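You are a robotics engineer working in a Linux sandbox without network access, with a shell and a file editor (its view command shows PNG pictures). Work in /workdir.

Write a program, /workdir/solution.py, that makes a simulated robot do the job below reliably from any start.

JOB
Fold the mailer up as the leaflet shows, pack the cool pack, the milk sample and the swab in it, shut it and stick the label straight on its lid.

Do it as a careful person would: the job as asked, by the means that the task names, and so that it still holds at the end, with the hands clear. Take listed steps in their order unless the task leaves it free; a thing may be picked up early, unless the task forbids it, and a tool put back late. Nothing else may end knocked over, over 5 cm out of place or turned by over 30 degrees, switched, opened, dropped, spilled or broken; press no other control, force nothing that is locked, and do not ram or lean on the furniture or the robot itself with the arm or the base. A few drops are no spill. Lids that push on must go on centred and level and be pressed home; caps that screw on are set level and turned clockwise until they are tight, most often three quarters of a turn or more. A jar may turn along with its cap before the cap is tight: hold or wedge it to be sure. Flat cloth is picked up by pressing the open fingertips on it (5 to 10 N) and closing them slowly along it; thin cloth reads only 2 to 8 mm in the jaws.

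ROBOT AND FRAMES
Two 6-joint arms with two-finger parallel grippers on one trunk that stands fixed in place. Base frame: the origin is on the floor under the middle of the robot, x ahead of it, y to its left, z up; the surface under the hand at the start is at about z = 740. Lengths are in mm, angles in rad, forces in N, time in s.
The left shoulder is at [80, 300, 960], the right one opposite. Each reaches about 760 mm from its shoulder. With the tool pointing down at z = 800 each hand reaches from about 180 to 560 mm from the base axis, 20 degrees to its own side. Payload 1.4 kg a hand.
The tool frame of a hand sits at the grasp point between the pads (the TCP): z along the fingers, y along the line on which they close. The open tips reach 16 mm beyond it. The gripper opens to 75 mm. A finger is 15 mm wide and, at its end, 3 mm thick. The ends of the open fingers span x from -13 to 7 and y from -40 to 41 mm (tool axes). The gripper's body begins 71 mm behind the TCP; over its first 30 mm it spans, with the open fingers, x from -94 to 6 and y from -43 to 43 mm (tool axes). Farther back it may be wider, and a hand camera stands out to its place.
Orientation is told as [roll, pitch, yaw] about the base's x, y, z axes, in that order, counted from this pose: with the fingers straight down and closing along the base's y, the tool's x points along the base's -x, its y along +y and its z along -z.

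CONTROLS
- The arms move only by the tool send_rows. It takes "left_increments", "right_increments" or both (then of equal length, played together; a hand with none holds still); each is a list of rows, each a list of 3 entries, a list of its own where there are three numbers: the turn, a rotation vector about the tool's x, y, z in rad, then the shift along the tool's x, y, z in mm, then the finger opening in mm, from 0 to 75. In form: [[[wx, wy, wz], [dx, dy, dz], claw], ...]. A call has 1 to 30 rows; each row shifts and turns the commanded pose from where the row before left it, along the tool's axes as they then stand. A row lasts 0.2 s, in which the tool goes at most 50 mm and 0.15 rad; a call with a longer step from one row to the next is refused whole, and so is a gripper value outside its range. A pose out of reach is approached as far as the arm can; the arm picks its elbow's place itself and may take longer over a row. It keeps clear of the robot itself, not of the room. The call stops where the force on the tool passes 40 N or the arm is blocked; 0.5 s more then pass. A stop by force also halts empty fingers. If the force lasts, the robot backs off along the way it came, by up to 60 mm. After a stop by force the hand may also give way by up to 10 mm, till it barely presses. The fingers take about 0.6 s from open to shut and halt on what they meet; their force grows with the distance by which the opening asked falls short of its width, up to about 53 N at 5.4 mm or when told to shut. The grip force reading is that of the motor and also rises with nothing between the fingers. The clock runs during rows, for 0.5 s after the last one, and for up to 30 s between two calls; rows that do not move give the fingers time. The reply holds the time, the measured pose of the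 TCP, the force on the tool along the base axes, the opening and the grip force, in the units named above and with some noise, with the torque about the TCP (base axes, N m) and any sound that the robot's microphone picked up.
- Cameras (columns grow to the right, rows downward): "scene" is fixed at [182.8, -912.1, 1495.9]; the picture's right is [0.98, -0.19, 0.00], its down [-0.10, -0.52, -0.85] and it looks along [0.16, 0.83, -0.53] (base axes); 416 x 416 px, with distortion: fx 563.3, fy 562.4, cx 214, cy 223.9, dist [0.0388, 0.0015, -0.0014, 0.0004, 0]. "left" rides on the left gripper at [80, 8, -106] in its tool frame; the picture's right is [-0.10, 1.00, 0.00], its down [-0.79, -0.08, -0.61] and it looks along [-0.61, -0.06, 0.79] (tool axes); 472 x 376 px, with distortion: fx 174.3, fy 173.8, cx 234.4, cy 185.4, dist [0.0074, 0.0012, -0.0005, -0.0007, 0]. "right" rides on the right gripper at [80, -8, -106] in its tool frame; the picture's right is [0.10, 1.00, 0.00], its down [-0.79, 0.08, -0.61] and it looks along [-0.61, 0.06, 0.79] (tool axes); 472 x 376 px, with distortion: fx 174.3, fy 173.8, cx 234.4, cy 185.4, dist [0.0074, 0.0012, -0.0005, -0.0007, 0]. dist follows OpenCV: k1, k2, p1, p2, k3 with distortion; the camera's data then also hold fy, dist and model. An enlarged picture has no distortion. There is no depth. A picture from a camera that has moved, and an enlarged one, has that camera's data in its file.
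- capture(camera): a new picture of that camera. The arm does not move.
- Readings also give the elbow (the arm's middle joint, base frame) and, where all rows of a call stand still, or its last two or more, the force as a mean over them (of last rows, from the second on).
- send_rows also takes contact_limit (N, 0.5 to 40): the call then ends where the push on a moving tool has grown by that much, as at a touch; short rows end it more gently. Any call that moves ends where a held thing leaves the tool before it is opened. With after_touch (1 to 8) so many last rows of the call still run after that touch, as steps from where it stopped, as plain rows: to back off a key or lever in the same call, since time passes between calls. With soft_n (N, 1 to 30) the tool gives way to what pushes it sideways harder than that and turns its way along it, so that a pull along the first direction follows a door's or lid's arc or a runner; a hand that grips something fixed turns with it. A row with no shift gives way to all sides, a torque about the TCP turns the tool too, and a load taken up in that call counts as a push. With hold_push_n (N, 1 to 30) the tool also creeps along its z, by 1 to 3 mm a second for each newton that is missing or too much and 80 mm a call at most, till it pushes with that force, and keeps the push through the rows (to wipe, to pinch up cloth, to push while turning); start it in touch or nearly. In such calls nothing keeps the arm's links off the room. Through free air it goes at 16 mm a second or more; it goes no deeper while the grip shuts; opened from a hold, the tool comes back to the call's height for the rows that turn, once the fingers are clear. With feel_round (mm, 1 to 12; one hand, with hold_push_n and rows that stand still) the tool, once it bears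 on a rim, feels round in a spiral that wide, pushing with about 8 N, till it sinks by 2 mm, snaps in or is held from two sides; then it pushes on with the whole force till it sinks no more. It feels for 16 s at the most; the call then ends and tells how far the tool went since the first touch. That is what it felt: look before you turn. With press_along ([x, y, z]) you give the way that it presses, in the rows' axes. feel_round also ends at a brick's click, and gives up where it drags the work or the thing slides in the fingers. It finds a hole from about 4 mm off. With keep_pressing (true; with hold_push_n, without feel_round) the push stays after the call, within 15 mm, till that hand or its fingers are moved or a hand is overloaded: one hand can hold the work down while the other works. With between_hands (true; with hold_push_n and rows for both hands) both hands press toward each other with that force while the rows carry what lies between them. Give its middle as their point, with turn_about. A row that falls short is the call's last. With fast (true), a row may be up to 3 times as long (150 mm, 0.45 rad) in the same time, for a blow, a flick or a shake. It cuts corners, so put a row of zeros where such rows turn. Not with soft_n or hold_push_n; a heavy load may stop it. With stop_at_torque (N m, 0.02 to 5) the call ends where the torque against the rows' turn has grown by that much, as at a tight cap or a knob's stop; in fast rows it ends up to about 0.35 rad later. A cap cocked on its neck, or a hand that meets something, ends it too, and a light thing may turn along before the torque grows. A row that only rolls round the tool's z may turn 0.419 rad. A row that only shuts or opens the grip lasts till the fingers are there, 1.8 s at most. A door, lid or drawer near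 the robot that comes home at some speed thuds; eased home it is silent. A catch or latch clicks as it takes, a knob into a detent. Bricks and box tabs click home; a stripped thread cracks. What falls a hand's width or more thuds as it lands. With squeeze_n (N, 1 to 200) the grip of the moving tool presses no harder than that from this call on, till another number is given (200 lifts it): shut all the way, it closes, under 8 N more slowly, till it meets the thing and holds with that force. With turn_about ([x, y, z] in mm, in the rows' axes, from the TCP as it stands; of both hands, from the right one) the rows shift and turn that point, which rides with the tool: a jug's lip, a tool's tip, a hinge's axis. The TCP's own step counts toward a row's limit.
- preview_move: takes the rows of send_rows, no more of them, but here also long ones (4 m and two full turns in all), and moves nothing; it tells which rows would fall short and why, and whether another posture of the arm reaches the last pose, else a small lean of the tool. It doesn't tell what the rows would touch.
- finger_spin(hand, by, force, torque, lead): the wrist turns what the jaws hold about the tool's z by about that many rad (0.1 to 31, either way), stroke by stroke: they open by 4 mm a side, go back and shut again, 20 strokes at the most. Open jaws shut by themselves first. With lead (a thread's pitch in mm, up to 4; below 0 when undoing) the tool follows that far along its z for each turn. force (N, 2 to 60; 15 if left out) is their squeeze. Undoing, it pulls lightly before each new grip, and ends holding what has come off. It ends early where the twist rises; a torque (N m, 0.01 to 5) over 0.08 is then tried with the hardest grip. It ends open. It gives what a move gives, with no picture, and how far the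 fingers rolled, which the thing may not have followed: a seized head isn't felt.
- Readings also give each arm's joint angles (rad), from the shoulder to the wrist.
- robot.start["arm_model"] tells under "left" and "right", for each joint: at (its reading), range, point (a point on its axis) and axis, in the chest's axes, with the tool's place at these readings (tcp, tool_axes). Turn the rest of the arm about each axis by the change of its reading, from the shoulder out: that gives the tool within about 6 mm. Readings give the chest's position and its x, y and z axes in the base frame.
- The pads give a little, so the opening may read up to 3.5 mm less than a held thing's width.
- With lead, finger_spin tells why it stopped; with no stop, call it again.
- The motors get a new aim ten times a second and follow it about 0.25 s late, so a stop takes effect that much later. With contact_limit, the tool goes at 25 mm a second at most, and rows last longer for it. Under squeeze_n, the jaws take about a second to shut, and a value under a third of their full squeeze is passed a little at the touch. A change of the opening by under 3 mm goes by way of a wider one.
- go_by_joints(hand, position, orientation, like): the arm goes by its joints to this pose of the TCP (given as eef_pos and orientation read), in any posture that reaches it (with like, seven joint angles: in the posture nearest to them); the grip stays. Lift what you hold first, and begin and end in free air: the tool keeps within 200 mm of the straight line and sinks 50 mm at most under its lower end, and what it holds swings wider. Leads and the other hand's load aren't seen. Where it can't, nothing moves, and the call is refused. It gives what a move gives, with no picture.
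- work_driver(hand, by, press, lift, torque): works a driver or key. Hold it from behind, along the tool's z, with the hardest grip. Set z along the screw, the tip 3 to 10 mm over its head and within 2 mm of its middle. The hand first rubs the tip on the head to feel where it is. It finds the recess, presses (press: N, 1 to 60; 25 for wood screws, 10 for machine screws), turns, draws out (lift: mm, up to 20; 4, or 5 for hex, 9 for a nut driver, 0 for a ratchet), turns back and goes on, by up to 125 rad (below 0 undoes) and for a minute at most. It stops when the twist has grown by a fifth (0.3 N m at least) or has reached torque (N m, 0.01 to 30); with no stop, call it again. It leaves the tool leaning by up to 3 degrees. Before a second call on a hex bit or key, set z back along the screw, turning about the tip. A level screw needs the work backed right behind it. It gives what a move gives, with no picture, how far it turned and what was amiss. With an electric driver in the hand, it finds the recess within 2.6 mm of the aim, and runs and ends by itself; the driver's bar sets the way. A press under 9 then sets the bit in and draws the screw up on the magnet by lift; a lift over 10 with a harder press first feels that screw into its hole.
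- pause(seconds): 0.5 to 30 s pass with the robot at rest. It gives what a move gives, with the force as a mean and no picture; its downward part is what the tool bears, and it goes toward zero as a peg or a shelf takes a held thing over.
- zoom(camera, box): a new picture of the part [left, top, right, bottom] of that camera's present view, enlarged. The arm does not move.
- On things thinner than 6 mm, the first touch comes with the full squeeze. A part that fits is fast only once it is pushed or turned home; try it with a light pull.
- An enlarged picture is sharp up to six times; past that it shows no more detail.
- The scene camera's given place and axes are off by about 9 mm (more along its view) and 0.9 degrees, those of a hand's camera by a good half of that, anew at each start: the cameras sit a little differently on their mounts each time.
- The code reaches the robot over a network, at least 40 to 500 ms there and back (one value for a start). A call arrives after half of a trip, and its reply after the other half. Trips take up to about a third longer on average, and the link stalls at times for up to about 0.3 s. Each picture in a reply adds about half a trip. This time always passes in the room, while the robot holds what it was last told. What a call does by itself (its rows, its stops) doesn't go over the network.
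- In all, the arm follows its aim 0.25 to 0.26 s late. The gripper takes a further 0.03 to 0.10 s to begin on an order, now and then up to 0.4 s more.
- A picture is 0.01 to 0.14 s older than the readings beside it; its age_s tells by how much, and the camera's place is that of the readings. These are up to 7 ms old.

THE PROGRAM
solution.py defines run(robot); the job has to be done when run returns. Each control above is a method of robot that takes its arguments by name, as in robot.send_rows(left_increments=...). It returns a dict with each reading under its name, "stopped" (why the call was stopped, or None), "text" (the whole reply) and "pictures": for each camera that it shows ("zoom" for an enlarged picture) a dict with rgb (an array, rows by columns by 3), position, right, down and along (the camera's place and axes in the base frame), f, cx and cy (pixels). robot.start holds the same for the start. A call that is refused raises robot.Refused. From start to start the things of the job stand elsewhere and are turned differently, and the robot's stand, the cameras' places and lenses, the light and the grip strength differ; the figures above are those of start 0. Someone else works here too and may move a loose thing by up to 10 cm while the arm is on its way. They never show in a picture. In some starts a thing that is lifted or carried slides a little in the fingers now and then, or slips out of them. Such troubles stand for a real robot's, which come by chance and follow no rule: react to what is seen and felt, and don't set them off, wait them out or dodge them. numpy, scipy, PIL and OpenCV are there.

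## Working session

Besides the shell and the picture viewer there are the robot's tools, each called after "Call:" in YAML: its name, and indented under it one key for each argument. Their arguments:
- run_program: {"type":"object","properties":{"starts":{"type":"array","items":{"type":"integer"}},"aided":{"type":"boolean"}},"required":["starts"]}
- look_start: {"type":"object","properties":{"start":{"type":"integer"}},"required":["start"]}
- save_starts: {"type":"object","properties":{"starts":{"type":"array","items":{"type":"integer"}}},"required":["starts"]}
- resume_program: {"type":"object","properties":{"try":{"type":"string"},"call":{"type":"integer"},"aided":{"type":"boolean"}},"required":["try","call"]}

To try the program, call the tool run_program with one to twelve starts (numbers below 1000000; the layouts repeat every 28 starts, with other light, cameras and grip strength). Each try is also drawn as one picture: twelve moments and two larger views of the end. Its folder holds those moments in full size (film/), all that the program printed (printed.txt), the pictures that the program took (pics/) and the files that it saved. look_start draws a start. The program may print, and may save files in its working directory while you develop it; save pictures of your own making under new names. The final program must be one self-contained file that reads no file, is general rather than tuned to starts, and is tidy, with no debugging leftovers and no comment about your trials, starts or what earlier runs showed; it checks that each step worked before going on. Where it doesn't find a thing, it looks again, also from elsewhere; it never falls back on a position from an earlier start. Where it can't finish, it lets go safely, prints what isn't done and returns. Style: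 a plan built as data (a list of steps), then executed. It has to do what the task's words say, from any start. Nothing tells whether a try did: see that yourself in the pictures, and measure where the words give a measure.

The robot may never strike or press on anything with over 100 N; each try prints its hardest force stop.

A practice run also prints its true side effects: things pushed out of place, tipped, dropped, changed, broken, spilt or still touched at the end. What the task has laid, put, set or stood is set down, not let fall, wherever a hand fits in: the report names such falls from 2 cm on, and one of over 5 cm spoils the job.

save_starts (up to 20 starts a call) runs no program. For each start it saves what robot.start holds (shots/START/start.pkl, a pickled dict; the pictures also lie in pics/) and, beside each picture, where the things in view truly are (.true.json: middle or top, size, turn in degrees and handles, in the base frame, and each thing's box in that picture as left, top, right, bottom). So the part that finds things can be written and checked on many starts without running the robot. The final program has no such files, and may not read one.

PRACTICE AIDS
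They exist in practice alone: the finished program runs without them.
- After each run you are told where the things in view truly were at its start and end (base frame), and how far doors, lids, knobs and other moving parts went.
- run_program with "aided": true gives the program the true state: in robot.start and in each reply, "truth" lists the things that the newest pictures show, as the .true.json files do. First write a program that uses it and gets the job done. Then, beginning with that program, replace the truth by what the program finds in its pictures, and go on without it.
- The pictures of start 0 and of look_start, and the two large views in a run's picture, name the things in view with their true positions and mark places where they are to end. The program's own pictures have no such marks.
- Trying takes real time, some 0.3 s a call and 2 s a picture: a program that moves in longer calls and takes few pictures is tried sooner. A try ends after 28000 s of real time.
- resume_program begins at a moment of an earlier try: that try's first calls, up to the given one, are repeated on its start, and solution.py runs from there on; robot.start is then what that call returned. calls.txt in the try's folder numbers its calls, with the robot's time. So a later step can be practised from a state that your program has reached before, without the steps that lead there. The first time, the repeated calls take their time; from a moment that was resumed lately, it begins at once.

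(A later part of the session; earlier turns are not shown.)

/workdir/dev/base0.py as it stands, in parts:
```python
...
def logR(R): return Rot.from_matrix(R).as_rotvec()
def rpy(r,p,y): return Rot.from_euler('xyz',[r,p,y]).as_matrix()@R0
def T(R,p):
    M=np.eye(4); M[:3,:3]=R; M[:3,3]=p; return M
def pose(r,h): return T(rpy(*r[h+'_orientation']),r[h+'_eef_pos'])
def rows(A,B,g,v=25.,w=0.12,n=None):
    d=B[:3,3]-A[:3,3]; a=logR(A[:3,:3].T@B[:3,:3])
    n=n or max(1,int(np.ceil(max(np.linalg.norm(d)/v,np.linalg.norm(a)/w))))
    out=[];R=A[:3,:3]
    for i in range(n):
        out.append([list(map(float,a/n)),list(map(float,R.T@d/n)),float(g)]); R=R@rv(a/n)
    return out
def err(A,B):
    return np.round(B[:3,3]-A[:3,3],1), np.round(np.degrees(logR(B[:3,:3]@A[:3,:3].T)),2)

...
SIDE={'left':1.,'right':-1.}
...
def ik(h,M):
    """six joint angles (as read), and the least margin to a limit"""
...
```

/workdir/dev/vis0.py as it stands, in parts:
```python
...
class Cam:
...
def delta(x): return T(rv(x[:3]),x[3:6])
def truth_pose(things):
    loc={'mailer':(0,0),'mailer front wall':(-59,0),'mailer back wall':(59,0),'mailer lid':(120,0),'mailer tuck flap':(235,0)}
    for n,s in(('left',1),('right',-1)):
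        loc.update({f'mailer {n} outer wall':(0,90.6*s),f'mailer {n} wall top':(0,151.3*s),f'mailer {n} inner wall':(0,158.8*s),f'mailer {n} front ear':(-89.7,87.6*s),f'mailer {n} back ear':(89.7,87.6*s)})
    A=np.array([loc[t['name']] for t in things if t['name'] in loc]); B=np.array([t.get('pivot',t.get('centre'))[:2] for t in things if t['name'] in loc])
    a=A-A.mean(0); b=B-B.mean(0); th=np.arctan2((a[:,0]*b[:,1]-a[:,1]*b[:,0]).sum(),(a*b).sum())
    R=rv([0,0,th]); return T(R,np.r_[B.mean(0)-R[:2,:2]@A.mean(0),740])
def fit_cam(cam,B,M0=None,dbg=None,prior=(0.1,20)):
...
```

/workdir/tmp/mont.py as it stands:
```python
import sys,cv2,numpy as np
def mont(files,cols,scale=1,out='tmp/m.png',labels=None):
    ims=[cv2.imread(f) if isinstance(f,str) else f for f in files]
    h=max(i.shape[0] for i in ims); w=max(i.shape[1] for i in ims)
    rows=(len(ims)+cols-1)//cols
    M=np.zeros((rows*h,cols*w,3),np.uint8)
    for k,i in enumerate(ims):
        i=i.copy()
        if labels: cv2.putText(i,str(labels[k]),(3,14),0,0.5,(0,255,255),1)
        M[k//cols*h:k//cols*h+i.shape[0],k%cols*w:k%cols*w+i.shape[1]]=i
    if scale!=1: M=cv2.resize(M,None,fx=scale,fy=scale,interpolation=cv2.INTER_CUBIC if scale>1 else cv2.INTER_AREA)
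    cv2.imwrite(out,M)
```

```bash
cd /workdir; cat >> dev/base0.py <<'E'

def Rx(a): c,s=np.cos(a),np.sin(a); return np.array([[1,0,0],[0,c,-s],[0,s,c]])
def Ry(a): c,s=np.cos(a),np.sin(a); return np.array([[c,0,s],[0,1,0],[-s,0,c]])
def Rz(a): c,s=np.cos(a),np.sin(a); return np.array([[c,-s,0],[s,c,0],[0,0,1]])
def chain(h,q):
    s=SIDE[h]; R1=Rz(-s*q[0]); p1=np.array([60,300*s,960.]); p2=p1+R1[:,0]*20
    R2=R1@Ry(q[1]); p3=p2+R2[:,2]*264
    R3=R2@Ry(q[2]); p4=p3+R3@[-60,0,245]
    R4=R3@Ry(q[3]); p5=p4+R4[:,2]*74
    R5=R4@Rx(-s*(q[4]-np.pi/2)); R6=R5@Rz(-s*q[5])
    M=T(R6,p5+R6@[44,0,166.3])
    return M,np.array([p1,p2,p3,p4,p5,p5]),np.array([-s*R1[:,2],R1[:,1],R1[:,1],R1[:,1],-s*R4[:,0],-s*R6[:,2]])
E
cat > tmp/c.py <<'E'
import sys,pickle,json; sys.path.insert(0,'/workdir/dev'); sys.path.insert(0,'tmp')
from vis0 import *; from mont import *
np.set_printoptions(precision=1,suppress=True,linewidth=200)
out={}
for s in [10,22,12,19]:
    B,st,log=pickle.load(open(f'runs/007_start{s}/log.pkl','rb'))
    for h,p,r in log:
        cam=Cam(p['pictures'][h]); o=fit_cam(cam,B)
        if o is None: print('none'); continue
        Mt=pose(r,h); X=np.linalg.inv(pose(st,h))@Cam(st['pictures'][h]).M
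        Mr=cam.M@np.linalg.inv(X)
        q=ik(h,Mr)[0]
        out.setdefault((s,h),[]).append((q,X,o[0],o[3],o[1],o[2]))
        if s==10: print(h[0],o[1],round(o[2],2),q,*err(Mr,o[0]@np.linalg.inv(X)),np.abs(chain(h,q)[0]-Mr).max().round(2))
pickle.dump(out,open('tmp/cal.pkl','wb'))
E
python3 tmp/c.py
```

```text
r 142 0.37 [ 0.6  0.9  0.9  1.3  1.5 -0.1] [ 5.6 -7.8  8.1] [0.2 0.3 1.1] 0.0
r 155 0.38 [ 0.7  0.6  1.3  1.3  1.6 -0.7] [ 6.6 -1.4  9. ] [0.1 0.4 0.7] 0.0
r 179 0.35 [ 0.4 -0.   2.1  0.9  1.3 -0.1] [ 1.2 -8.4  6.1] [ 0.1 -0.4  1. ] 0.0
r 113 0.36 [0.5 0.6 1.5 0.9 1.6 0.3] [ 1.4 -6.3 10.3] [-0.3  0.5  0.8] 0.0
r 97 0.35 [ 0.6  0.5  1.7  1.   1.2 -1.6] [ 7.8 -1.4  7.2] [0.6 0.4 0.7] 0.0
r 150 0.36 [ 0.9  0.3  2.   0.4  2.  -0.1] [-0.8 -4.8  6.5] [-1.   0.4  1.1] 0.0
r 115 0.36 [ 0.8  0.9  0.9  1.3  1.8 -0.4] [ 2.2 -2.   8.7] [-0.4  0.5  1.3] 0.0
r 152 0.35 [0.4 0.5 1.4 1.3 1.7 1.1] [-3.7 -1.4  9.8] [-0.5  0.1  0.9] 0.0
r 141 0.36 [ 0.8  0.3  2.2  0.2  1.9 -0.6] [ 0.7 -3.6  7.8] [-1.1  0.6  1.3] 0.0
r 159 0.36 [0.4 0.2 2.3 0.4 1.4 0. ] [ 0.7 -9.3  6.8] [-0.  -0.2  1. ] 0.0
r 116 0.33 [ 0.4  0.5  1.9  0.5  1.6 -0.2] [ 1.  -8.   9.5] [-0.2  0.5  1. ] 0.0
r 153 0.37 [0.7 0.4 1.7 0.9 1.7 1.4] [-5.6 -5.4  7.1] [-0.6  0.5  1.1] 0.0
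r 130 0.4 [ 0.6  0.5  1.8  0.6  1.3 -0.4] [ 3.7 -6.1  7.9] [-0.4  0.   0.8] 0.0
r 140 0.36 [ 0.8  0.1  2.2  0.9  1.6 -1.4] [4.6 1.6 6.7] [0.4 1.  0.9] 0.0
r 173 0.36 [0.5 0.3 1.8 0.9 1.4 0.5] [-1.2 -7.9  7. ] [-0.3 -0.1  1. ] 0.0
r 168 0.36 [0.8 0.5 1.7 0.8 1.6 1. ] [-1.  -6.2  7.1] [-0.7  0.6  1. ] 0.0
r 113 0.36 [ 0.9  0.7  1.3  1.3  1.6 -0.1] [ 6.5 -1.5  5.9] [-0.   0.1  0.6] 0.0
r 122 0.35 [ 0.5  0.6  1.6  0.7  1.5 -0.8] [ 5.6 -5.4  9.3] [-0.1  0.6  1. ] 0.0
r 170 0.36 [0.7 0.5 1.7 1.1 1.6 1. ] [ 0.1 -5.   8.2] [-0.3  0.3  0.8] 0.0
r 172 0.36 [0.6 0.4 1.7 1.  1.4 1.3] [-4.2 -7.   6.9] [-0.3  0.   1.1] 0.0
r 142 0.36 [0.3 0.7 1.2 1.3 1.5 1.4] [-2.4 -1.2 11.1] [-0.7  0.2  0.6] 0.0
r 138 0.36 [0.8 0.2 2.3 0.5 2.1 1.5] [-7.7 -4.8  3.8] [-0.9  0.9  0.9] 0.0
l 119 0.32 [0.9 0.6 1.6 0.6 1.7 1.1] [ 6.9 -3.9 -9.8] [0.2 0.6 0.7] 0.0
l 133 0.37 [ 0.5  0.5  1.7  0.5  1.5 -0.2] [ 0.4 -6.1 -8.1] [0.1 0.9 1.1] 0.0
l 126 0.36 [ 0.6  0.9  1.2  1.2  1.3 -1.4] [-8.6  2.5 -8.3] [0.6 0.4 1.3] 0.0
l 156 0.36 [ 0.5  0.6  1.8  0.6  1.4 -1.2] [ -7.2  -0.9 -10.5] [0.3 1.  1.3] 0.0
l 173 0.36 [0.6 0.4 1.7 0.9 1.4 0.7] [ 4.8 -4.6 -9.1] [0.  0.6 1.2] 0.0
l 157 0.37 [ 0.7  0.4  1.7  1.   1.3 -0.6] [-7.6 -4.3 -8.5] [0.6 0.7 1.3] 0.0
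l 141 0.37 [ 1.1  0.9  1.2  1.1  1.9 -0.7] [ -4.7   2.1 -15.1] [0.4 0.2 1.2] 0.0
l 150 0.39 [ 0.5  0.7  1.4  0.8  1.1 -0.2] [ -4.9 -10.   -3.7] [0.9 1.1 1.2] 0.0
l 110 0.35 [0.4 0.8 1.2 0.9 1.2 1.4] [ 7.9 -3.8 -8.9] [0.6 0.3 1.2] 0.0
l 192 0.35 [0.4 0.1 2.1 0.7 1.4 0.7] [ 5.8 -4.9 -9.5] [-0.2  0.5  1.2] 0.0
l 160 0.35 [ 0.3  0.7  1.5  0.8  1.1 -0.1] [-0.6 -9.3 -3.6] [0.3 1.2 1. ] 0.0
l 129 0.36 [1.  0.9 1.2 0.8 2.  0.8] [  7.1  -4.2 -11.8] [-0.   0.4  0.5] 0.0
l 166 0.35 [0.5 0.3 1.8 1.2 1.3 0.1] [ 0.2 -7.2 -9.3] [-0.   0.1  1.4] 0.0
l 139 0.31 [ 0.5  0.7  1.5  0.9  1.1 -0.6] [-6.1 -6.8 -6. ] [0.4 0.8 1.1] 0.0
l 191 0.36 [ 0.5  0.4  1.7  1.1  1.4 -1.5] [-10.5   1.3  -9.3] [0.4 0.8 1.1] 0.0
l 94 0.33 [ 0.6  0.4  2.1  0.7  1.2 -1. ] [-9.1 -3.2 -8.7] [0.7 0.6 1.3] 0.0
l 162 0.36 [0.9 0.8 0.9 1.3 1.7 0.2] [ -2.   -4.4 -12. ] [0.2 0.4 1.1] 0.0
l 165 0.34 [ 0.7  0.5  1.5  1.2  1.4 -0.8] [-9.3 -2.7 -9.6] [0.5 0.3 1.3] 0.0
l 124 0.35 [ 0.7  0.9  0.8  1.2  1.4 -0.7] [-6.8 -2.6 -8.9] [0.8 0.8 1.1] 0.0
l 154 0.35 [0.7 0.7 1.3 1.3 1.5 1.4] [  6.1  -0.4 -12.4] [ 0.3 -0.1  1.1] 0.0
l 170 0.34 [1.  0.6 1.2 1.3 1.9 1.4] [  7.4   0.1 -11.3] [ 0.1 -0.1  0.9] 0.0
l 176 0.36 [ 0.8 -0.   2.4  0.3  1.6 -0.2] [ -0.4  -7.  -11.2] [-0.1  0.9  0.6] 0.0
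```

```bash
cd /workdir; cat > tmp/d.py <<'E'
import sys,pickle,json; sys.path.insert(0,'/workdir/dev'); sys.path.insert(0,'tmp')
from vis0 import *
from scipy.optimize import least_squares
np.set_printoptions(precision=2,suppress=True,linewidth=200)
D=pickle.load(open('tmp/cal.pkl','rb'))
def grav(h,q):
    M,P,A=chain(h,q)
    ms=[(1,(P[1]+P[2])/2,1.2),(2,(P[2]+P[3])/2,.9),(3,(P[3]+P[4])/2,.45),(4,P[4]+M[:3,2]*20,.4),(5,P[4]+M[:3,2]*90,.6)]
    return np.array([sum(np.cross(c-P[j],[0,0,-9.81e-3*m])@A[j] for k,c,m in ms if k>=j) for j in range(6)])
def model(h,q,X,x,sg,g):
    dq=x[:6]+x[12:18]*g+x[18:24]*sg+x[30:36]*np.sin(q)+x[36:42]*np.cos(q)
    return T(np.eye(3),[60,300*SIDE[h],960])@delta(x[24:30])@T(np.eye(3),[-60,-300*SIDE[h],-960])@chain(h,q+dq)[0]@X@delta(x[6:12])
for name,use in [('off+cam',[0,1]),('+grav',[0,1,2]),('+back',[0,1,2,3]),('+base',[0,1,2,4]),('all',[0,1,2,3,4]),('sin',[0,1,2,3,5,6])]:
  print(name)
  for (s,h),L in D.items():
    mask=np.repeat([i in use for i in range(7)],6)
    sig=np.r_[[.05]*6,[.02]*3,[6]*3,[.01]*6,[.01]*6,[.01]*3,[5]*3,[.02]*12]
    G=[grav(h,l[0]) for l in L]; S=[np.sign(l[0]-L[i-1][0])*(i>0) for i,l in enumerate(L)]
    def res(y,raw=False):
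        x=np.zeros(42); x[mask]=y*sig[mask]; o=[]
        for (q,X,C,A,n,e),g,sg in zip(L,G,S):
            Cm=model(h,q,X,x,sg,g); E=np.linalg.inv(C)@Cm
            if raw: o.append(np.r_[err(C@np.linalg.inv(X),Cm@np.linalg.inv(X))])
            else: o.append(np.r_[logR(E[:3,:3])/.002,E[:3,3]/.7])
        return np.array(o) if raw else np.r_[np.ravel(o),y]
    f=least_squares(res,np.zeros(mask.sum()),loss='soft_l1')
    x=np.zeros(42); x[mask]=f.x*sig[mask]
    print(' ',s,h[0],'rms',res(f.x,True).std(0),*(['off',np.degrees(x[:6]),'cam',np.degrees(x[6:9]),x[9:12],'g',np.degrees(x[12:18]),'b',np.degrees(x[18:24])] if name=='+back' else []))
E
python3 tmp/d.py
```

```text
off+cam
  10 r rms [1.18 1.26 1.38 0.22 0.24 0.19]
  10 l rms [1.28 0.79 1.39 0.24 0.2  0.22]
  22 r rms [1.88 1.17 1.91 0.24 0.24 0.25]
  22 l rms [0.97 1.03 2.19 0.27 0.19 0.23]
  12 r rms [1.04 1.54 1.1  0.22 0.17 0.18]
  12 l rms [1.51 1.22 2.63 0.4  0.33 0.24]
  19 r rms [1.19 2.12 1.92 0.25 0.25 0.17]
  19 l rms [1.69 1.95 2.67 0.35 0.16 0.31]
+grav
  10 r rms [1.15 1.2  1.37 0.21 0.18 0.18]
  10 l rms [1.12 0.79 1.4  0.19 0.13 0.2 ]
  22 r rms [1.69 1.09 1.32 0.22 0.25 0.25]
  22 l rms [1.12 1.06 2.18 0.24 0.11 0.24]
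  12 r rms [1.09 1.46 1.01 0.16 0.13 0.16]
  12 l rms [1.64 1.51 2.13 0.26 0.27 0.25]
  19 r rms [1.3  2.22 1.2  0.22 0.22 0.17]
  19 l rms [1.5  1.7  2.24 0.3  0.18 0.31]
+back
  10 r rms [1.11 1.06 1.34 0.22 0.16 0.18] off [-0.21  0.1   0.69  0.84 -0.19 -1.3 ] cam [-0.35 -0.13 -0.  ] [-4.06  3.23 -6.36] g [-0.    0.02 -0.28  0.65  0.42 -0.  ] b [-0.11 -0.03 -0.06 -0.05 -0.07  0.  ]
  10 l rms [1.15 0.79 1.37 0.19 0.12 0.21] off [-0.25 -0.25  0.35  0.46  0.21  1.08] cam [-0.11 -0.33 -0.06] [-5.29 -4.34 11.31] g [-0.    0.02 -0.08  0.83  0.3  -0.  ] b [-0.02 -0.01 -0.03  0.05 -0.07 -0.02]
  22 r rms [1.61 1.15 1.28 0.22 0.26 0.23] off [-0.34 -2.3   2.1  -1.48 -0.87  1.16] cam [-0.18  0.16  0.08] [ 3.11 -2.46 -8.1 ] g [-0.    0.09 -0.02  0.45  0.64  0.  ] b [-0.01 -0.02 -0.1  -0.01  0.02 -0.09]
  22 l rms [1.21 1.15 1.98 0.21 0.11 0.2 ] off [-0.35 -0.44  0.98 -1.18 -1.21 -1.4 ] cam [-0.68 -0.59  0.17] [-3.62  3.01  4.37] g [-0.    0.03 -0.01  0.9  -0.07 -0.  ] b [-0.08  0.08 -0.04 -0.03 -0.13 -0.12]
  12 r rms [1.06 1.43 1.02 0.15 0.13 0.16] off [-0.1  -1.51  2.9  -2.04 -0.32  1.85] cam [0.26 0.27 0.52] [ 0.43 -3.41 16.  ] g [-0.    0.02 -0.16  0.49  0.29  0.  ] b [ 0.04 -0.02 -0.09 -0.08 -0.1  -0.03]
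  12 l rms [1.65 1.57 2.15 0.24 0.27 0.24] off [ 0.93 -2.25  0.78 -2.42  2.15  3.54] cam [-0.23 -0.29 -0.3 ] [ -4.7    1.03 -16.42] g [-0.    0.12  0.31  0.62 -0.71 -0.  ] b [ 0.03  0.04 -0.04 -0.11  0.05 -0.07]
  19 r rms [1.31 2.25 1.23 0.22 0.21 0.17] off [ 0.94 -3.71  3.82 -3.75  0.04 -1.82] cam [ 0.22  0.14 -0.58] [3.59 0.18 1.21] g [ 0.    0.13 -0.16  0.93 -0.16 -0.  ] b [-0.05 -0.01  0.01  0.04 -0.01  0.03]
  19 l rms [1.46 1.65 2.03 0.33 0.19 0.29] off [ 0.82 -3.    3.07 -4.39  0.8  -0.46] cam [ 0.19 -0.41  0.02] [-2.51  0.69 -5.5 ] g [-0.    0.09  0.12  0.58  0.02  0.  ] b [-0.05  0.08 -0.05 -0.06 -0.13 -0.08]
+base
  10 r rms [0.84 1.   0.65 0.18 0.17 0.14]
  10 l rms [0.74 0.95 0.55 0.2  0.12 0.15]
  22 r rms [0.59 0.87 0.7  0.19 0.21 0.16]
  22 l rms [0.85 0.92 1.2  0.26 0.14 0.17]
  12 r rms [0.68 0.78 0.67 0.12 0.13 0.15]
  12 l rms [0.63 0.89 0.57 0.17 0.15 0.13]
  19 r rms [0.5  0.78 0.4  0.11 0.12 0.15]
  19 l rms [0.61 0.87 1.04 0.27 0.15 0.19]
all
  10 r rms [0.83 0.98 0.67 0.19 0.16 0.14]
  10 l rms [0.72 0.97 0.57 0.19 0.11 0.16]
  22 r rms [0.58 0.86 0.69 0.18 0.2  0.15]
  22 l rms [0.92 0.92 1.27 0.22 0.13 0.15]
  12 r rms [0.72 0.73 0.62 0.12 0.12 0.13]
  12 l rms [0.57 0.8  0.62 0.18 0.14 0.12]
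  19 r rms [0.42 0.71 0.41 0.11 0.11 0.13]
  19 l rms [0.6  0.84 0.99 0.26 0.14 0.19]
sin
  10 r rms [0.93 1.13 1.34 0.22 0.16 0.16]
  10 l rms [0.67 0.73 1.36 0.18 0.11 0.13]
  22 r rms [1.26 0.82 1.3  0.22 0.25 0.22]
  22 l rms [1.02 1.12 1.97 0.22 0.11 0.14]
  12 r rms [0.79 1.15 1.03 0.13 0.1  0.13]
  12 l rms [1.46 0.95 2.08 0.22 0.25 0.27]
  19 r rms [1.15 1.55 1.29 0.21 0.22 0.17]
  19 l rms [1.06 1.   2.09 0.35 0.22 0.22]
```

```bash
cd /workdir; cat > solution.py <<'E'
import sys,os,pickle; sys.path.insert(0,'/workdir/dev')
from vis0 import *
def run(robot):
    r=robot.start; cmd={h:pose(r,h) for h in('left','right')}
    log=[]; last=[r]; B=truth_pose(r['truth'])
    def go(h,B,g=75,v=40,still=1,**k):
        R=rows(cmd[h],B,g,v,.14)+[[[0,0,0],[0,0,0],g]]*still
        for i in range(0,len(R),30):
            r=robot.send_rows(**{h+'_increments':R[i:i+30]},**k)
        cmd[h]=B; last[0]=r
        print(h[0],r['time'],r['stopped'],B[:3,3].round(1),*err(B,pose(r,h)),r[h+'_ft_force'])
        return r
    for h,o in(('left','right'),('right','left')):
        go(o,T(rpy(0,0,0),[280,420*SIDE[o],960]))
        go(h,T(rpy(0,0,-.5*SIDE[h]),B[:3,3]+[-10,0,60]))
        log.append((h,robot.zoom(camera=h,box=[154,115,314,242]),last[0]))
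    if abs(B[0,3]-320)<2:
        h='right'; R=cmd[h][:3,:3]; p=B[:3,3]
        print(robot.preview_move(right_increments=[[[0,0,0],[0,0,5],0]])['text'])
        go(h,T(R,p+[0,0,50]),0)
        for d in [1,2,3,4,5,6,5,4,3,2,1,0,-1,-2]: go(h,T(R,p+[d,0,50]),0)
        r=go(h,T(R,p+[0,0,0]),0,v=2.5,still=0,contact_limit=4); print(r['text'])
        cmd[h]=pose(r,h); p0=cmd[h][:3,3].copy(); R=cmd[h][:3,:3]
        for d in [0,-2,-4,-6,-8,-4,0,4,20,40,20]: go(h,T(R,p0+[0,0,d]),0)
    pickle.dump((B,robot.start,log),open('log.pkl','wb'))
E
```

```text
(no output)
```

Call:
run_program:
  starts: [10,22,12,19]
  aided: true

```text
start 10: the program ran to its end; ended at 51 s after 34 calls; force stops 0; side effects: none; picture: runs/008_start10/film.png
truly, at the start (base frame, mm): mailer middle [320.0, -18.0, 741.0], turned -105.0 degrees; cool pack middle [420.0, 240.0, 750.0], turned 73.0 degrees; mailer inside top [324.0, -19.0, 743.0], turned -105.0 degrees; milk sample middle [519.0, 135.0, 757.0], turned -55.0 degrees; swab middle [599.0, 239.0, 748.0], turned -113.0 degrees; label middle [535.0, -385.0, 815.0], turned -75.0 degrees; mailer right outer wall middle [289.0, -135.0, 741.0], turned to -0.0 degrees (shut 90.0, open 0.0); mailer right wall top middle [280.0, -168.0, 741.0], turned to 0.0 degrees (shut 90.0, open 0.0); mailer right back ear middle [376.0, -150.0, 741.0], turned to 0.0 degrees (shut 90.0, open 0.0); mailer right inner wall middle [271.0, -200.0, 741.0], turned to 0.0 degrees (shut 90.0, open 0.0); mailer right front ear middle [206.0, -105.0, 741.0], turned to -0.0 degrees (shut 90.0, open 0.0); mailer back wall middle [407.0, -41.0, 741.0], turned to -0.0 degrees (shut 90.0, open 0.0); mailer front wall middle [234.0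, 5.0, 741.0], turned to 0.0 degrees (shut 90.0, open 0.0); mailer right lid wing middle [466.0, -163.0, 741.0], turned to 0.0 degrees (shut 90.0, open 0.0); mailer left front ear middle [264.0, 115.0, 741.0], turned to -0.0 degrees (shut 90.0, open 0.0); mailer lid middle [492.0, -64.0, 741.0], turned to -0.0 degrees (shut 90.0, open 0.0)
truly, at the end (base frame, mm): mailer middle [320.0, -18.0, 741.0], turned -105.0 degrees; cool pack middle [420.0, 240.0, 750.0], turned 73.0 degrees; mailer inside top [324.0, -19.0, 743.0], turned -105.0 degrees; milk sample middle [519.0, 135.0, 757.0], turned -55.0 degrees; swab middle [599.0, 239.0, 748.0], turned -113.0 degrees; label middle [535.0, -385.0, 815.0], turned -75.0 degrees; mailer back wall middle [407.0, -41.0, 741.0], turned to -0.0 degrees (shut 90.0, open 0.0); mailer front wall middle [234.0, 5.0, 741.0], turned to 0.0 degrees (shut 90.0, open 0.0); mailer right outer wall middle [289.0, -135.0, 741.0], turned to -0.0 degrees (shut 90.0, open 0.0); mailer left outer wall middle [351.0, 100.0, 741.0], turned to -0.0 degrees (shut 90.0, open 0.0); mailer right back ear middle [376.0, -150.0, 741.0], turned to 0.0 degrees (shut 90.0, open 0.0); mailer right front ear middle [206.0, -105.0, 741.0], turned to -0.0 degrees (shut 90.0, open 0.0); mailer left back ear middle [435.0, 69.0, 741.0], turned to 0.0 degrees (shut 90.0, open 0.0); mailer left front ear middle [264.0, 115.0, 741.0], turned to -0.0 degrees (shut 90.0, open 0.0); mailer right wall top middle [280.0, -168.0, 741.0], turned to 0.0 degrees (shut 90.0, open 0.0); mailer left wall top middle [360.0, 132.0, 741.0], turned to 0.0 degrees (shut 90.0, open 0.0)
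truly, parts that move: mailer right outer wall turns from 90 (shut) to 0 (open) degrees: -0 at the start, -0 to -0 on the way, -0 at the end; mailer right wall top turns from 90 (shut) to 0 (open) degrees: 0 at the start, 0 to 0 on the way, 0 at the end; mailer right back ear turns from 90 (shut) to 0 (open) degrees: 0 at the start, 0 to 0 on the way, 0 at the end; mailer right inner wall turns from 90 (shut) to 0 (open) degrees: 0 at the start, 0 to 0 on the way, 0 at the end; mailer right front ear turns from 90 (shut) to 0 (open) degrees: -0 at the start, -0 to -0 on the way, -0 at the end; mailer back wall turns from 90 (shut) to 0 (open) degrees: -0 at the start, -0 to -0 on the way, -0 at the end; mailer front wall turns from 90 (shut) to 0 (open) degrees: 0 at the start, 0 to 0 on the way, 0 at the end; mailer right lid wing turns from 90 (shut) to 0 (open) degrees: 0 at the start, 0 to 0 on the way, 0 at the end
0.11] [2.8, 3.2, -1.2]
r 29.3 None [321.9 -17.9 790. ] [ 0.5 -0.6  0.4] [-0.26 -0.01 -0.11] [1.9, 2.1, -0.9]
r 30.7 None [320.9 -17.9 790. ] [ 0.8 -0.3  0.5] [-0.15 -0.08 -0.06] [2.1, 1.9, -0.7]
r 32.1 None [319.9 -17.9 790. ] [ 0.5 -0.5 -0.1] [-0.21  0.02  0.06] [-0.4, -0.7, -0.6]
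r 33.4 None [318.9 -17.9 790. ] [ 0.1 -0.3 -0.5] [-0.21  0.02  0.06] [2.5, 1.9, -1.0]
r 34.7 None [317.9 -17.9 790. ] [ 0.1 -0.3  0.1] [-0.21  0.02  0.06] [2.7, 1.3, -0.8]
r 36.1 stopped in row 2 (right hand): the force on the tool changed by as much as was asked; the commanded pose now lies on the row's line, as far along as the tool got [319.9 -17.9 740. ] [-1.4 -0.3 48.9] [-0.05 -0.03  0.06] [2.2, 2.5, -0.4]
time: 36.1
left_eef_pos: [280.3, 420.4, 960.9]
left_orientation: [0.003, -0.004, 0.002]
left_ft_force: [-0.7, 0.6, -0.7]
left_moment: [0.04, -0.01, -0.01]
left_gripper_width: 75.1
left_grasp_force: 0.1
left_joint angles: [-0.428, 0.07, 0.0, 1.829, 1.239, 1.573, -0.426]
left_elbow: [96.8, 314.7, 1224.1]
right_eef_pos: [318.5, -18.2, 788.9]
right_orientation: [-0.001, 0.0, 0.501]
right_ft_force: [2.2, 2.5, -0.4]
right_moment: [0.0, 0.04, 0.04]
right_gripper_width: 0.0
right_grasp_force: 39.7
right_joint angles: [0.796, 0.766, 0.0, 1.545, 0.831, 1.573, 0.295]
right_elbow: [203.9, -156.6, 1149.4]
right joints allow a turn about the tool's z of: [1.745, -2.443]
chest position: [0.0, -0.1, 960.0]
chest axes: [[1.0, 0.0, 0.0], [0.0, 1.0, 0.0], [0.0, 0.0, 1.0]]
stopped in row 2 (right hand): the force on the tool changed by as much as was asked; the commanded pose now lies on the row's line, as far along as the tool got
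r 37.5 None [318.5 -18.2 788.9] [ 0.   0.  -0.1] [0. 0. 0.] [1.8, 0.7, -0.1]
r 38.8 None [318.5 -18.2 786.9] [0.6 0.8 1.6] [ 0.06 -0.1  -0.  ] [-1.7, -2.8, 0.4]
r 40.1 None [318.5 -18.2 784.9] [-0.2  0.5  1.2] [0. 0. 0.] [1.4, -0.7, 0.5]
r 41.5 None [318.5 -18.2 782.9] [0.  0.6 2.1] [0. 0. 0.] [0.5, -0.5, 1.4]
r 42.8 None [318.5 -18.2 780.9] [0.2 0.4 1.9] [0. 0. 0.] [0.7, -0.1, 0.8]
r 44.2 None [318.5 -18.2 784.9] [-0.5  0.1 -0.5] [0. 0. 0.] [1.6, 2.0, -0.9]
r 45.5 None [318.5 -18.2 788.9] [-0.4 -0.3 -0.8] [-0.   -0.   -0.11] [-0.1, -0.4, -1.9]
r 46.9 None [318.5 -18.2 792.9] [ 0.   0.5 -0.8] [0. 0. 0.] [-0.3, 0.9, -1.8]
r 48.2 None [318.5 -18.2 808.9] [ 0.3  0.2 -1.3] [-0.   -0.   -0.11] [0.0, 0.3, -1.2]
r 49.6 None [318.5 -18.2 828.9] [ 0.9  1.  -1.7] [0. 0. 0.] [1.2, 1.8, -1.6]
r 50.9 None [318.5 -18.2 808.9] [1.4 1.3 0.3] [ 0.05 -0.1  -0.11] [-0.3, -0.3, 2.1]

start 22: the program ran to its end; ended at 12 s after 6 calls; force stops 0; side effects: none; picture: runs/008_start22/film.png
truly, at the start (base frame, mm): mailer middle [349.0, -43.0, 741.0], turned -87.0 degrees; cool pack middle [464.0, 271.0, 750.0], turned -148.0 degrees; mailer inside top [353.0, -42.0, 743.0], turned -87.0 degrees; milk sample middle [408.0, 379.0, 757.0], turned -151.0 degrees; swab middle [607.0, 174.0, 748.0], turned -168.0 degrees; label middle [401.0, -408.0, 815.0], turned -126.0 degrees; mailer left inner wall middle [339.0, 146.0, 741.0], turned to 0.0 degrees (shut 90.0, open 0.0); mailer front wall middle [260.0, -47.0, 741.0], turned to -0.0 degrees (shut 90.0, open 0.0); mailer left wall top middle [341.0, 113.0, 741.0], turned to 0.0 degrees (shut 90.0, open 0.0); mailer right front ear middle [267.0, -161.0, 741.0], turned to -0.0 degrees (shut 90.0, open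 0.0); mailer left outer wall middle [343.0, 79.0, 741.0], turned to -0.0 degrees (shut 90.0, open 0.0); mailer left front ear middle [255.0, 66.0, 741.0], turned to -0.0 degrees (shut 90.0, open 0.0); mailer left back ear middle [431.0, 76.0, 741.0], turned to 0.0 degrees (shut 90.0, open 0.0); mailer right outer wall middle [355.0, -164.0, 741.0], turned to -0.0 degrees (shut 90.0, open 0.0); mailer right wall top middle [357.0, -198.0, 741.0], turned to 0.0 degrees (shut 90.0, open 0.0); mailer back wall middle [439.0, -38.0, 741.0], turned to -0.0 degrees (shut 90.0, open 0.0)
truly, at the end (base frame, mm): mailer middle [349.0, -43.0, 741.0], turned -87.0 degrees; cool pack middle [464.0, 271.0, 750.0], turned -148.0 degrees; mailer inside top [353.0, -42.0, 743.0], turned -87.0 degrees; milk sample middle [408.0, 379.0, 757.0], turned -151.0 degrees; swab middle [607.0, 174.0, 748.0], turned -168.0 degrees; label middle [401.0, -408.0, 815.0], turned -126.0 degrees; mailer front wall middle [260.0, -47.0, 741.0], turned to -0.0 degrees (shut 90.0, open 0.0); mailer back wall middle [439.0, -38.0, 741.0], turned to -0.0 degrees (shut 90.0, open 0.0); mailer right outer wall middle [355.0, -164.0, 741.0], turned to -0.0 degrees (shut 90.0, open 0.0); mailer left outer wall middle [343.0, 79.0, 741.0], turned to -0.0 degrees (shut 90.0, open 0.0); mailer right front ear middle [267.0, -161.0, 741.0], turned to -0.0 degrees (shut 90.0, open 0.0); mailer left front ear middle [255.0, 66.0, 741.0], turned to -0.0 degrees (shut 90.0, open 0.0); mailer right back ear middle [443.0, -151.0, 741.0], turned to 0.0 degrees (shut 90.0, open 0.0); mailer left back ear middle [431.0, 76.0, 741.0], turned to 0.0 degrees (shut 90.0, open 0.0); mailer right wall top middle [357.0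, -198.0, 741.0], turned to 0.0 degrees (shut 90.0, open 0.0); mailer left wall top middle [341.0, 113.0, 741.0], turned to 0.0 degrees (shut 90.0, open 0.0)
truly, parts that move: mailer left inner wall turns from 90 (shut) to 0 (open) degrees: 0 at the start, 0 to 0 on the way, 0 at the end; mailer front wall turns from 90 (shut) to 0 (open) degrees: -0 at the start, -0 to -0 on the way, -0 at the end; mailer left wall top turns from 90 (shut) to 0 (open) degrees: 0 at the start, 0 to 0 on the way, 0 at the end; mailer right front ear turns from 90 (shut) to 0 (open) degrees: -0 at the start, -0 to -0 on the way, -0 at the end; mailer left outer wall turns from 90 (shut) to 0 (open) degrees: -0 at the start, -0 to -0 on the way, -0 at the end; mailer left front ear turns from 90 (shut) to 0 (open) degrees: -0 at the start, -0 to -0 on the way, -0 at the end; mailer left back ear turns from 90 (shut) to 0 (open) degrees: 0 at the start, 0 to 0 on the way, 0 at the end; mailer right outer wall turns from 90 (shut) to 0 (open) degrees: -0 at the start, -0 to -0 on the way, -0 at the end
r 2.8 None [ 280. -420.  960.] [-1.5 -2.8 -0.9] [-0.52  0.17  0.  ] [-2.5, 1.0, -0.8]
l 5.3 None [339.  -42.7 800. ] [ 1.6 -1.4  0.5] [-0.09 -0.41 -0.17] [-3.3, 3.6, 1.1]
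l 9.0 None [280. 420. 960.] [ 0.9 -0.1  0.9] [ 0.11 -0.23  0.11] [-2.5, -1.0, -1.9]
r 12.1 None [339.  -42.7 800. ] [ 0.5 -0.5  1.7] [ 0.33 -0.01  0.06] [-3.8, -2.3, -0.1]

start 12: the program ran to its end; ended at 11 s after 6 calls; force stops 0; side effects: none; picture: runs/008_start12/film.png
truly, at the start (base frame, mm): mailer middle [355.0, 21.0, 741.0], turned -73.0 degrees; cool pack middle [363.0, 416.0, 750.0], turned -104.0 degrees; mailer inside top [359.0, 22.0, 743.0], turned -73.0 degrees; milk sample middle [533.0, 256.0, 757.0], turned 48.0 degrees; swab middle [436.0, 261.0, 748.0], turned 73.0 degrees; label middle [440.0, -296.0, 815.0], turned -96.0 degrees; black lead middle [338.0, -480.0, 743.0]; mailer left inner wall middle [299.0, 201.0, 741.0], turned to 0.0 degrees (shut 90.0, open 0.0); mailer left wall top middle [309.0, 170.0, 741.0], turned to 0.0 degrees (shut 90.0, open 0.0); mailer left outer wall middle [319.0, 137.0, 741.0], turned to -0.0 degrees (shut 90.0, open 0.0); mailer left back ear middle [405.0, 156.0, 741.0], turned to 0.0 degrees (shut 90.0, open 0.0); black plug middle [457.0, -446.0, 746.0], turned -90.0 degrees; mailer left front ear middle [237.0, 104.0, 741.0], turned to -0.0 degrees (shut 90.0, open 0.0); label feeder middle [478.0, -300.0, 777.0], turned -96.0 degrees; red lead middle [338.0, -590.0, 743.0]; black plug middle [457.0, -514.0, 746.0], turned -90.0 degrees
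truly, at the end (base frame, mm): mailer middle [355.0, 21.0, 741.0], turned -73.0 degrees; cool pack middle [363.0, 416.0, 750.0], turned -104.0 degrees; mailer inside top [359.0, 22.0, 743.0], turned -73.0 degrees; milk sample middle [533.0, 256.0, 757.0], turned 48.0 degrees; swab middle [436.0, 261.0, 748.0], turned 73.0 degrees; label middle [440.0, -296.0, 815.0], turned -96.0 degrees; mailer front wall middle [269.0, -5.0, 741.0], turned to 0.0 degrees (shut 90.0, open 0.0); mailer back wall middle [440.0, 48.0, 741.0], turned to -0.0 degrees (shut 90.0, open 0.0); mailer left outer wall middle [319.0, 137.0, 741.0], turned to -0.0 degrees (shut 90.0, open 0.0); mailer right outer wall middle [391.0, -95.0, 741.0], turned to -0.0 degrees (shut 90.0, open 0.0); mailer left front ear middle [237.0, 104.0, 741.0], turned to -0.0 degrees (shut 90.0, open 0.0); mailer right front ear middle [304.0, -114.0, 741.0], turned to -0.0 degrees (shut 90.0, open 0.0); mailer left back ear middle [405.0, 156.0, 741.0], turned to 0.0 degrees (shut 90.0, open 0.0); mailer left wall top middle [309.0, 170.0, 741.0], turned to 0.0 degrees (shut 90.0, open 0.0); mailer right back ear middle [473.0, -61.0, 741.0], turned to 0.0 degrees (shut 90.0, open 0.0); mailer right wall top middle [401.0, -127.0, 741.0], turned to 0.0 degrees (shut 90.0, open 0.0)
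truly, parts that move: mailer left inner wall turns from 90 (shut) to 0 (open) degrees: 0 at the start, 0 to 0 on the way, 0 at the end; mailer left wall top turns from 90 (shut) to 0 (open) degrees: 0 at the start, 0 to 0 on the way, 0 at the end; mailer left outer wall turns from 90 (shut) to 0 (open) degrees: -0 at the start, -0 to -0 on the way, -0 at the end; mailer left back ear turns from 90 (shut) to 0 (open) degrees: 0 at the start, 0 to 0 on the way, 0 at the end; mailer left front ear turns from 90 (shut) to 0 (open) degrees: -0 at the start, -0 to -0 on the way, -0 at the end; mailer left lid wing turns from 90 (shut) to 0 (open) degrees: 0 at the start, 0 to 0 on the way, 0 at the end; mailer front wall turns from 90 (shut) to 0 (open) degrees: 0 at the start, 0 to 0 on the way, 0 at the end; mailer back wall turns from 90 (shut) to 0 (open) degrees: -0 at the start, -0 to -0 on the way, -0 at the end
r 1.1 None [ 280. -420.  960.] [ 0.5  0.3 -0.8] [-0.    0.06  0.11] [2.9, -0.9, -0.1]
l 3.6 None [344.8  21.1 800. ] [-0.9  0.6  1.2] [0.04 0.31 0.34] [-5.6, 5.1, 0.5]
l 7.1 None [280. 420. 960.] [-0.8 -0.5 -1.1] [0.11 0.   0.23] [-1.9, -0.6, -0.2]
r 10.5 None [344.8  21.1 800. ] [-0.4 -0.2  0.9] [0.15 0.08 0.17] [0.8, 1.0, 0.3]

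start 19: the program ran to its end; ended at 12 s after 6 calls; force stops 0; side effects: none; picture: runs/008_start19/film.png
truly, at the start (base frame, mm): mailer middle [331.0, -69.0, 741.0], turned -103.0 degrees; cool pack middle [279.0, 256.0, 750.0], turned 86.0 degrees; mailer inside top [335.0, -70.0, 743.0], turned -103.0 degrees; milk sample middle [407.0, 241.0, 757.0], turned -34.0 degrees; swab middle [545.0, 206.0, 748.0], turned 131.0 degrees; label middle [422.0, -390.0, 815.0], turned -106.0 degrees; mailer front wall middle [244.0, -49.0, 741.0], turned to 0.0 degrees (shut 90.0, open 0.0); mailer right outer wall middle [304.0, -188.0, 741.0], turned to -0.0 degrees (shut 90.0, open 0.0); mailer back wall middle [419.0, -89.0, 741.0], turned to -0.0 degrees (shut 90.0, open 0.0); mailer right front ear middle [220.0, -160.0, 741.0], turned to -0.0 degrees (shut 90.0, open 0.0); mailer right wall top middle [297.0, -221.0, 741.0], turned to 0.0 degrees (shut 90.0, open 0.0); mailer right back ear middle [392.0, -200.0, 741.0], turned to 0.0 degrees (shut 90.0, open 0.0); mailer left inner wall middle [373.0, 115.0, 741.0], turned to 0.0 degrees (shut 90.0, open 0.0); mailer left front ear middle [271.0, 61.0, 741.0], turned to -0.0 degrees (shut 90.0, open 0.0); mailer left outer wall middle [358.0, 49.0, 741.0], turned to -0.0 degrees (shut 90.0, open 0.0); mailer left wall top middle [366.0, 82.0, 741.0], turned to 0.0 degrees (shut 90.0, open 0.0)
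truly, at the end (base frame, mm): mailer middle [331.0, -69.0, 741.0], turned -103.0 degrees; cool pack middle [279.0, 256.0, 750.0], turned 86.0 degrees; mailer inside top [335.0, -70.0, 743.0], turned -103.0 degrees; milk sample middle [407.0, 241.0, 757.0], turned -34.0 degrees; swab middle [545.0, 206.0, 748.0], turned 131.0 degrees; label middle [422.0, -390.0, 815.0], turned -106.0 degrees; mailer front wall middle [244.0, -49.0, 741.0], turned to 0.0 degrees (shut 90.0, open 0.0); mailer back wall middle [419.0, -89.0, 741.0], turned to -0.0 degrees (shut 90.0, open 0.0); mailer left outer wall middle [358.0, 49.0, 741.0], turned to -0.0 degrees (shut 90.0, open 0.0); mailer right outer wall middle [304.0, -188.0, 741.0], turned to -0.0 degrees (shut 90.0, open 0.0); mailer left front ear middle [271.0, 61.0, 741.0], turned to -0.0 degrees (shut 90.0, open 0.0); mailer right front ear middle [220.0, -160.0, 741.0], turned to -0.0 degrees (shut 90.0, open 0.0); mailer left back ear middle [443.0, 22.0, 741.0], turned to 0.0 degrees (shut 90.0, open 0.0); mailer left wall top middle [366.0, 82.0, 741.0], turned to 0.0 degrees (shut 90.0, open 0.0); mailer right back ear middle [392.0, -200.0, 741.0], turned to 0.0 degrees (shut 90.0, open 0.0); mailer right wall top middle [297.0, -221.0, 741.0], turned to 0.0 degrees (shut 90.0, open 0.0)
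truly, parts that move: mailer front wall turns from 90 (shut) to 0 (open) degrees: 0 at the start, 0 to 0 on the way, 0 at the end; mailer right outer wall turns from 90 (shut) to 0 (open) degrees: -0 at the start, -0 to -0 on the way, -0 at the end; mailer back wall turns from 90 (shut) to 0 (open) degrees: -0 at the start, -0 to -0 on the way, -0 at the end; mailer right front ear turns from 90 (shut) to 0 (open) degrees: -0 at the start, -0 to -0 on the way, -0 at the end; mailer right wall top turns from 90 (shut) to 0 (open) degrees: 0 at the start, 0 to 0 on the way, 0 at the end; mailer right back ear turns from 90 (shut) to 0 (open) degrees: 0 at the start, 0 to 0 on the way, 0 at the end; mailer left inner wall turns from 90 (shut) to 0 (open) degrees: 0 at the start, 0 to 0 on the way, 0 at the end; mailer left front ear turns from 90 (shut) to 0 (open) degrees: -0 at the start, -0 to -0 on the way, -0 at the end
r 2.6 None [ 280. -420.  960.] [-1.7 -1.1  0.7] [-0.29  0.29 -0.11] [-1.0, 0.7, -0.7]
l 5.1 None [321.4 -69.1 800. ] [0.9 0.5 3.7] [-0.1   0.05  0.17] [-4.8, 5.0, 0.6]
l 8.8 None [280. 420. 960.] [0.1 0.2 1.2] [ 0.4  -0.17  0.  ] [-1.8, -0.5, -0.1]
r 11.7 None [321.4 -69.1 800. ] [ 1.4 -0.8  0.9] [0.1  0.05 0.  ] [-2.4, -1.9, 0.6]
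```

```bash
cd /workdir; cat runs/008_start10/printed.txt; python3 -c "
import sys,glob; sys.path.insert(0,'tmp')
from mont import *
f=sorted(glob.glob('runs/008*/pics/*zoom.png'))
mont(f,4,1,'tmp/m1.png',[x[5:16]+x[-13:] for x in f])
"
```

```text
r 2.6 None [ 280. -420.  960.] [-0.9  0.  -0.3] [-0.29 -0.11 -0.17] [-1.0, 0.7, -0.5]
l 5.3 None [309.9 -17.9 800. ] [-2.   0.2  0. ] [ 0.05 -0.16  0.34] [-2.6, 2.9, 0.2]
l 9.6 None [280. 420. 960.] [0.  0.3 0.7] [ 0.06 -0.11  0.11] [-3.7, -0.6, -0.3]
r 13.0 None [309.9 -17.9 800. ] [0.9 0.2 1.2] [ 0.14 -0.25 -0.17] [-2.3, -2.8, 0.6]
every row is in reach
r 15.9 None [319.9 -17.9 790. ] [ 0.6 -0.6  1.4] [ 0.01 -0.26 -0.29] [-1.1, -2.1, 0.6]
r 17.3 None [320.9 -17.9 790. ] [ 0.2 -1.   1.3] [ 0.01 -0.26 -0.34] [-3.1, -1.3, 1.1]
r 18.6 None [321.9 -17.9 790. ] [0.7 0.2 1.3] [ 0.14 -0.25 -0.29] [-3.6, -1.9, 0.2]
r 20.0 None [322.9 -17.9 790. ] [0.9 0.5 0.8] [ 0.14 -0.25 -0.34] [-1.7, -2.3, 0.8]
r 21.3 None [323.9 -17.9 790. ] [0.9 0.9 1.1] [ 0.14 -0.25 -0.34] [-2.2, -1.7, 0.0]
r 22.7 None [324.9 -17.9 790. ] [1.  1.3 1.4] [ 0.14 -0.25 -0.34] [-3.0, -1.9, 0.0]
r 24.0 None [325.9 -17.9 790. ] [1.  1.3 0.4] [ 0.14 -0.25 -0.34] [-2.1, -1.9, 0.5]
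r 25.4 None [324.9 -17.9 790. ] [1.4 1.1 0.3] [ 0.01 -0.26 -0.29] [1.8, 0.7, -0.4]
r 26.7 None [323.9 -17.9 790. ] [ 0.8  0.4 -0.4] [-0.1  -0.05 -0.23] [3.3, 1.6, -1.0]
r 28.0 None [322.9 -17.9 790. ] [ 0.7  0.2 -0.3] [-0.2  -0.11 -0.11] [2.8, 3.2, -1.2]
r 29.3 None [321.9 -17.9 790. ] [ 0.5 -0.6  0.4] [-0.26 -0.01 -0.11] [1.9, 2.1, -0.9]
r 30.7 None [320.9 -17.9 790. ] [ 0.8 -0.3  0.5] [-0.15 -0.08 -0.06] [2.1, 1.9, -0.7]
r 32.1 None [319.9 -17.9 790. ] [ 0.5 -0.5 -0.1] [-0.21  0.02  0.06] [-0.4, -0.7, -0.6]
r 33.4 None [318.9 -17.9 790. ] [ 0.1 -0.3 -0.5] [-0.21  0.02  0.06] [2.5, 1.9, -1.0]
r 34.7 None [317.9 -17.9 790. ] [ 0.1 -0.3  0.1] [-0.21  0.02  0.06] [2.7, 1.3, -0.8]
r 36.1 stopped in row 2 (right hand): the force on the tool changed by as much as was asked; the commanded pose now lies on the row's line, as far along as the tool got [319.9 -17.9 740. ] [-1.4 -0.3 48.9] [-0.05 -0.03  0.06] [2.2, 2.5, -0.4]
time: 36.1
left_eef_pos: [280.3, 420.4, 960.9]
left_orientation: [0.003, -0.004, 0.002]
left_ft_force: [-0.7, 0.6, -0.7]
left_moment: [0.04, -0.01, -0.01]
left_gripper_width: 75.1
left_grasp_force: 0.1
left_joint angles: [-0.428, 0.07, 0.0, 1.829, 1.239, 1.573, -0.426]
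left_elbow: [96.8, 314.7, 1224.1]
right_eef_pos: [318.5, -18.2, 788.9]
right_orientation: [-0.001, 0.0, 0.501]
right_ft_force: [2.2, 2.5, -0.4]
right_moment: [0.0, 0.04, 0.04]
right_gripper_width: 0.0
right_grasp_force: 39.7
right_joint angles: [0.796, 0.766, 0.0, 1.545, 0.831, 1.573, 0.295]
right_elbow: [203.9, -156.6, 1149.4]
right joints allow a turn about the tool's z of: [1.745, -2.443]
chest position: [0.0, -0.1, 960.0]
chest axes: [[1.0, 0.0, 0.0], [0.0, 1.0, 0.0], [0.0, 0.0, 1.0]]
stopped in row 2 (right hand): the force on the tool changed by as much as was asked; the commanded pose now lies on the row's line, as far along as the tool got
r 37.5 None [318.5 -18.2 788.9] [ 0.   0.  -0.1] [0. 0. 0.] [1.8, 0.7, -0.1]
r 38.8 None [318.5 -18.2 786.9] [0.6 0.8 1.6] [ 0.06 -0.1  -0.  ] [-1.7, -2.8, 0.4]
r 40.1 None [318.5 -18.2 784.9] [-0.2  0.5  1.2] [0. 0. 0.] [1.4, -0.7, 0.5]
r 41.5 None [318.5 -18.2 782.9] [0.  0.6 2.1] [0. 0. 0.] [0.5, -0.5, 1.4]
r 42.8 None [318.5 -18.2 780.9] [0.2 0.4 1.9] [0. 0. 0.] [0.7, -0.1, 0.8]
r 44.2 None [318.5 -18.2 784.9] [-0.5  0.1 -0.5] [0. 0. 0.] [1.6, 2.0, -0.9]
r 45.5 None [318.5 -18.2 788.9] [-0.4 -0.3 -0.8] [-0.   -0.   -0.11] [-0.1, -0.4, -1.9]
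r 46.9 None [318.5 -18.2 792.9] [ 0.   0.5 -0.8] [0. 0. 0.] [-0.3, 0.9, -1.8]
r 48.2 None [318.5 -18.2 808.9] [ 0.3  0.2 -1.3] [-0.   -0.   -0.11] [0.0, 0.3, -1.2]
r 49.6 None [318.5 -18.2 828.9] [ 0.9  1.  -1.7] [0. 0. 0.] [1.2, 1.8, -1.6]
r 50.9 None [318.5 -18.2 808.9] [1.4 1.3 0.3] [ 0.05 -0.1  -0.11] [-0.3, -0.3, 2.1]
```

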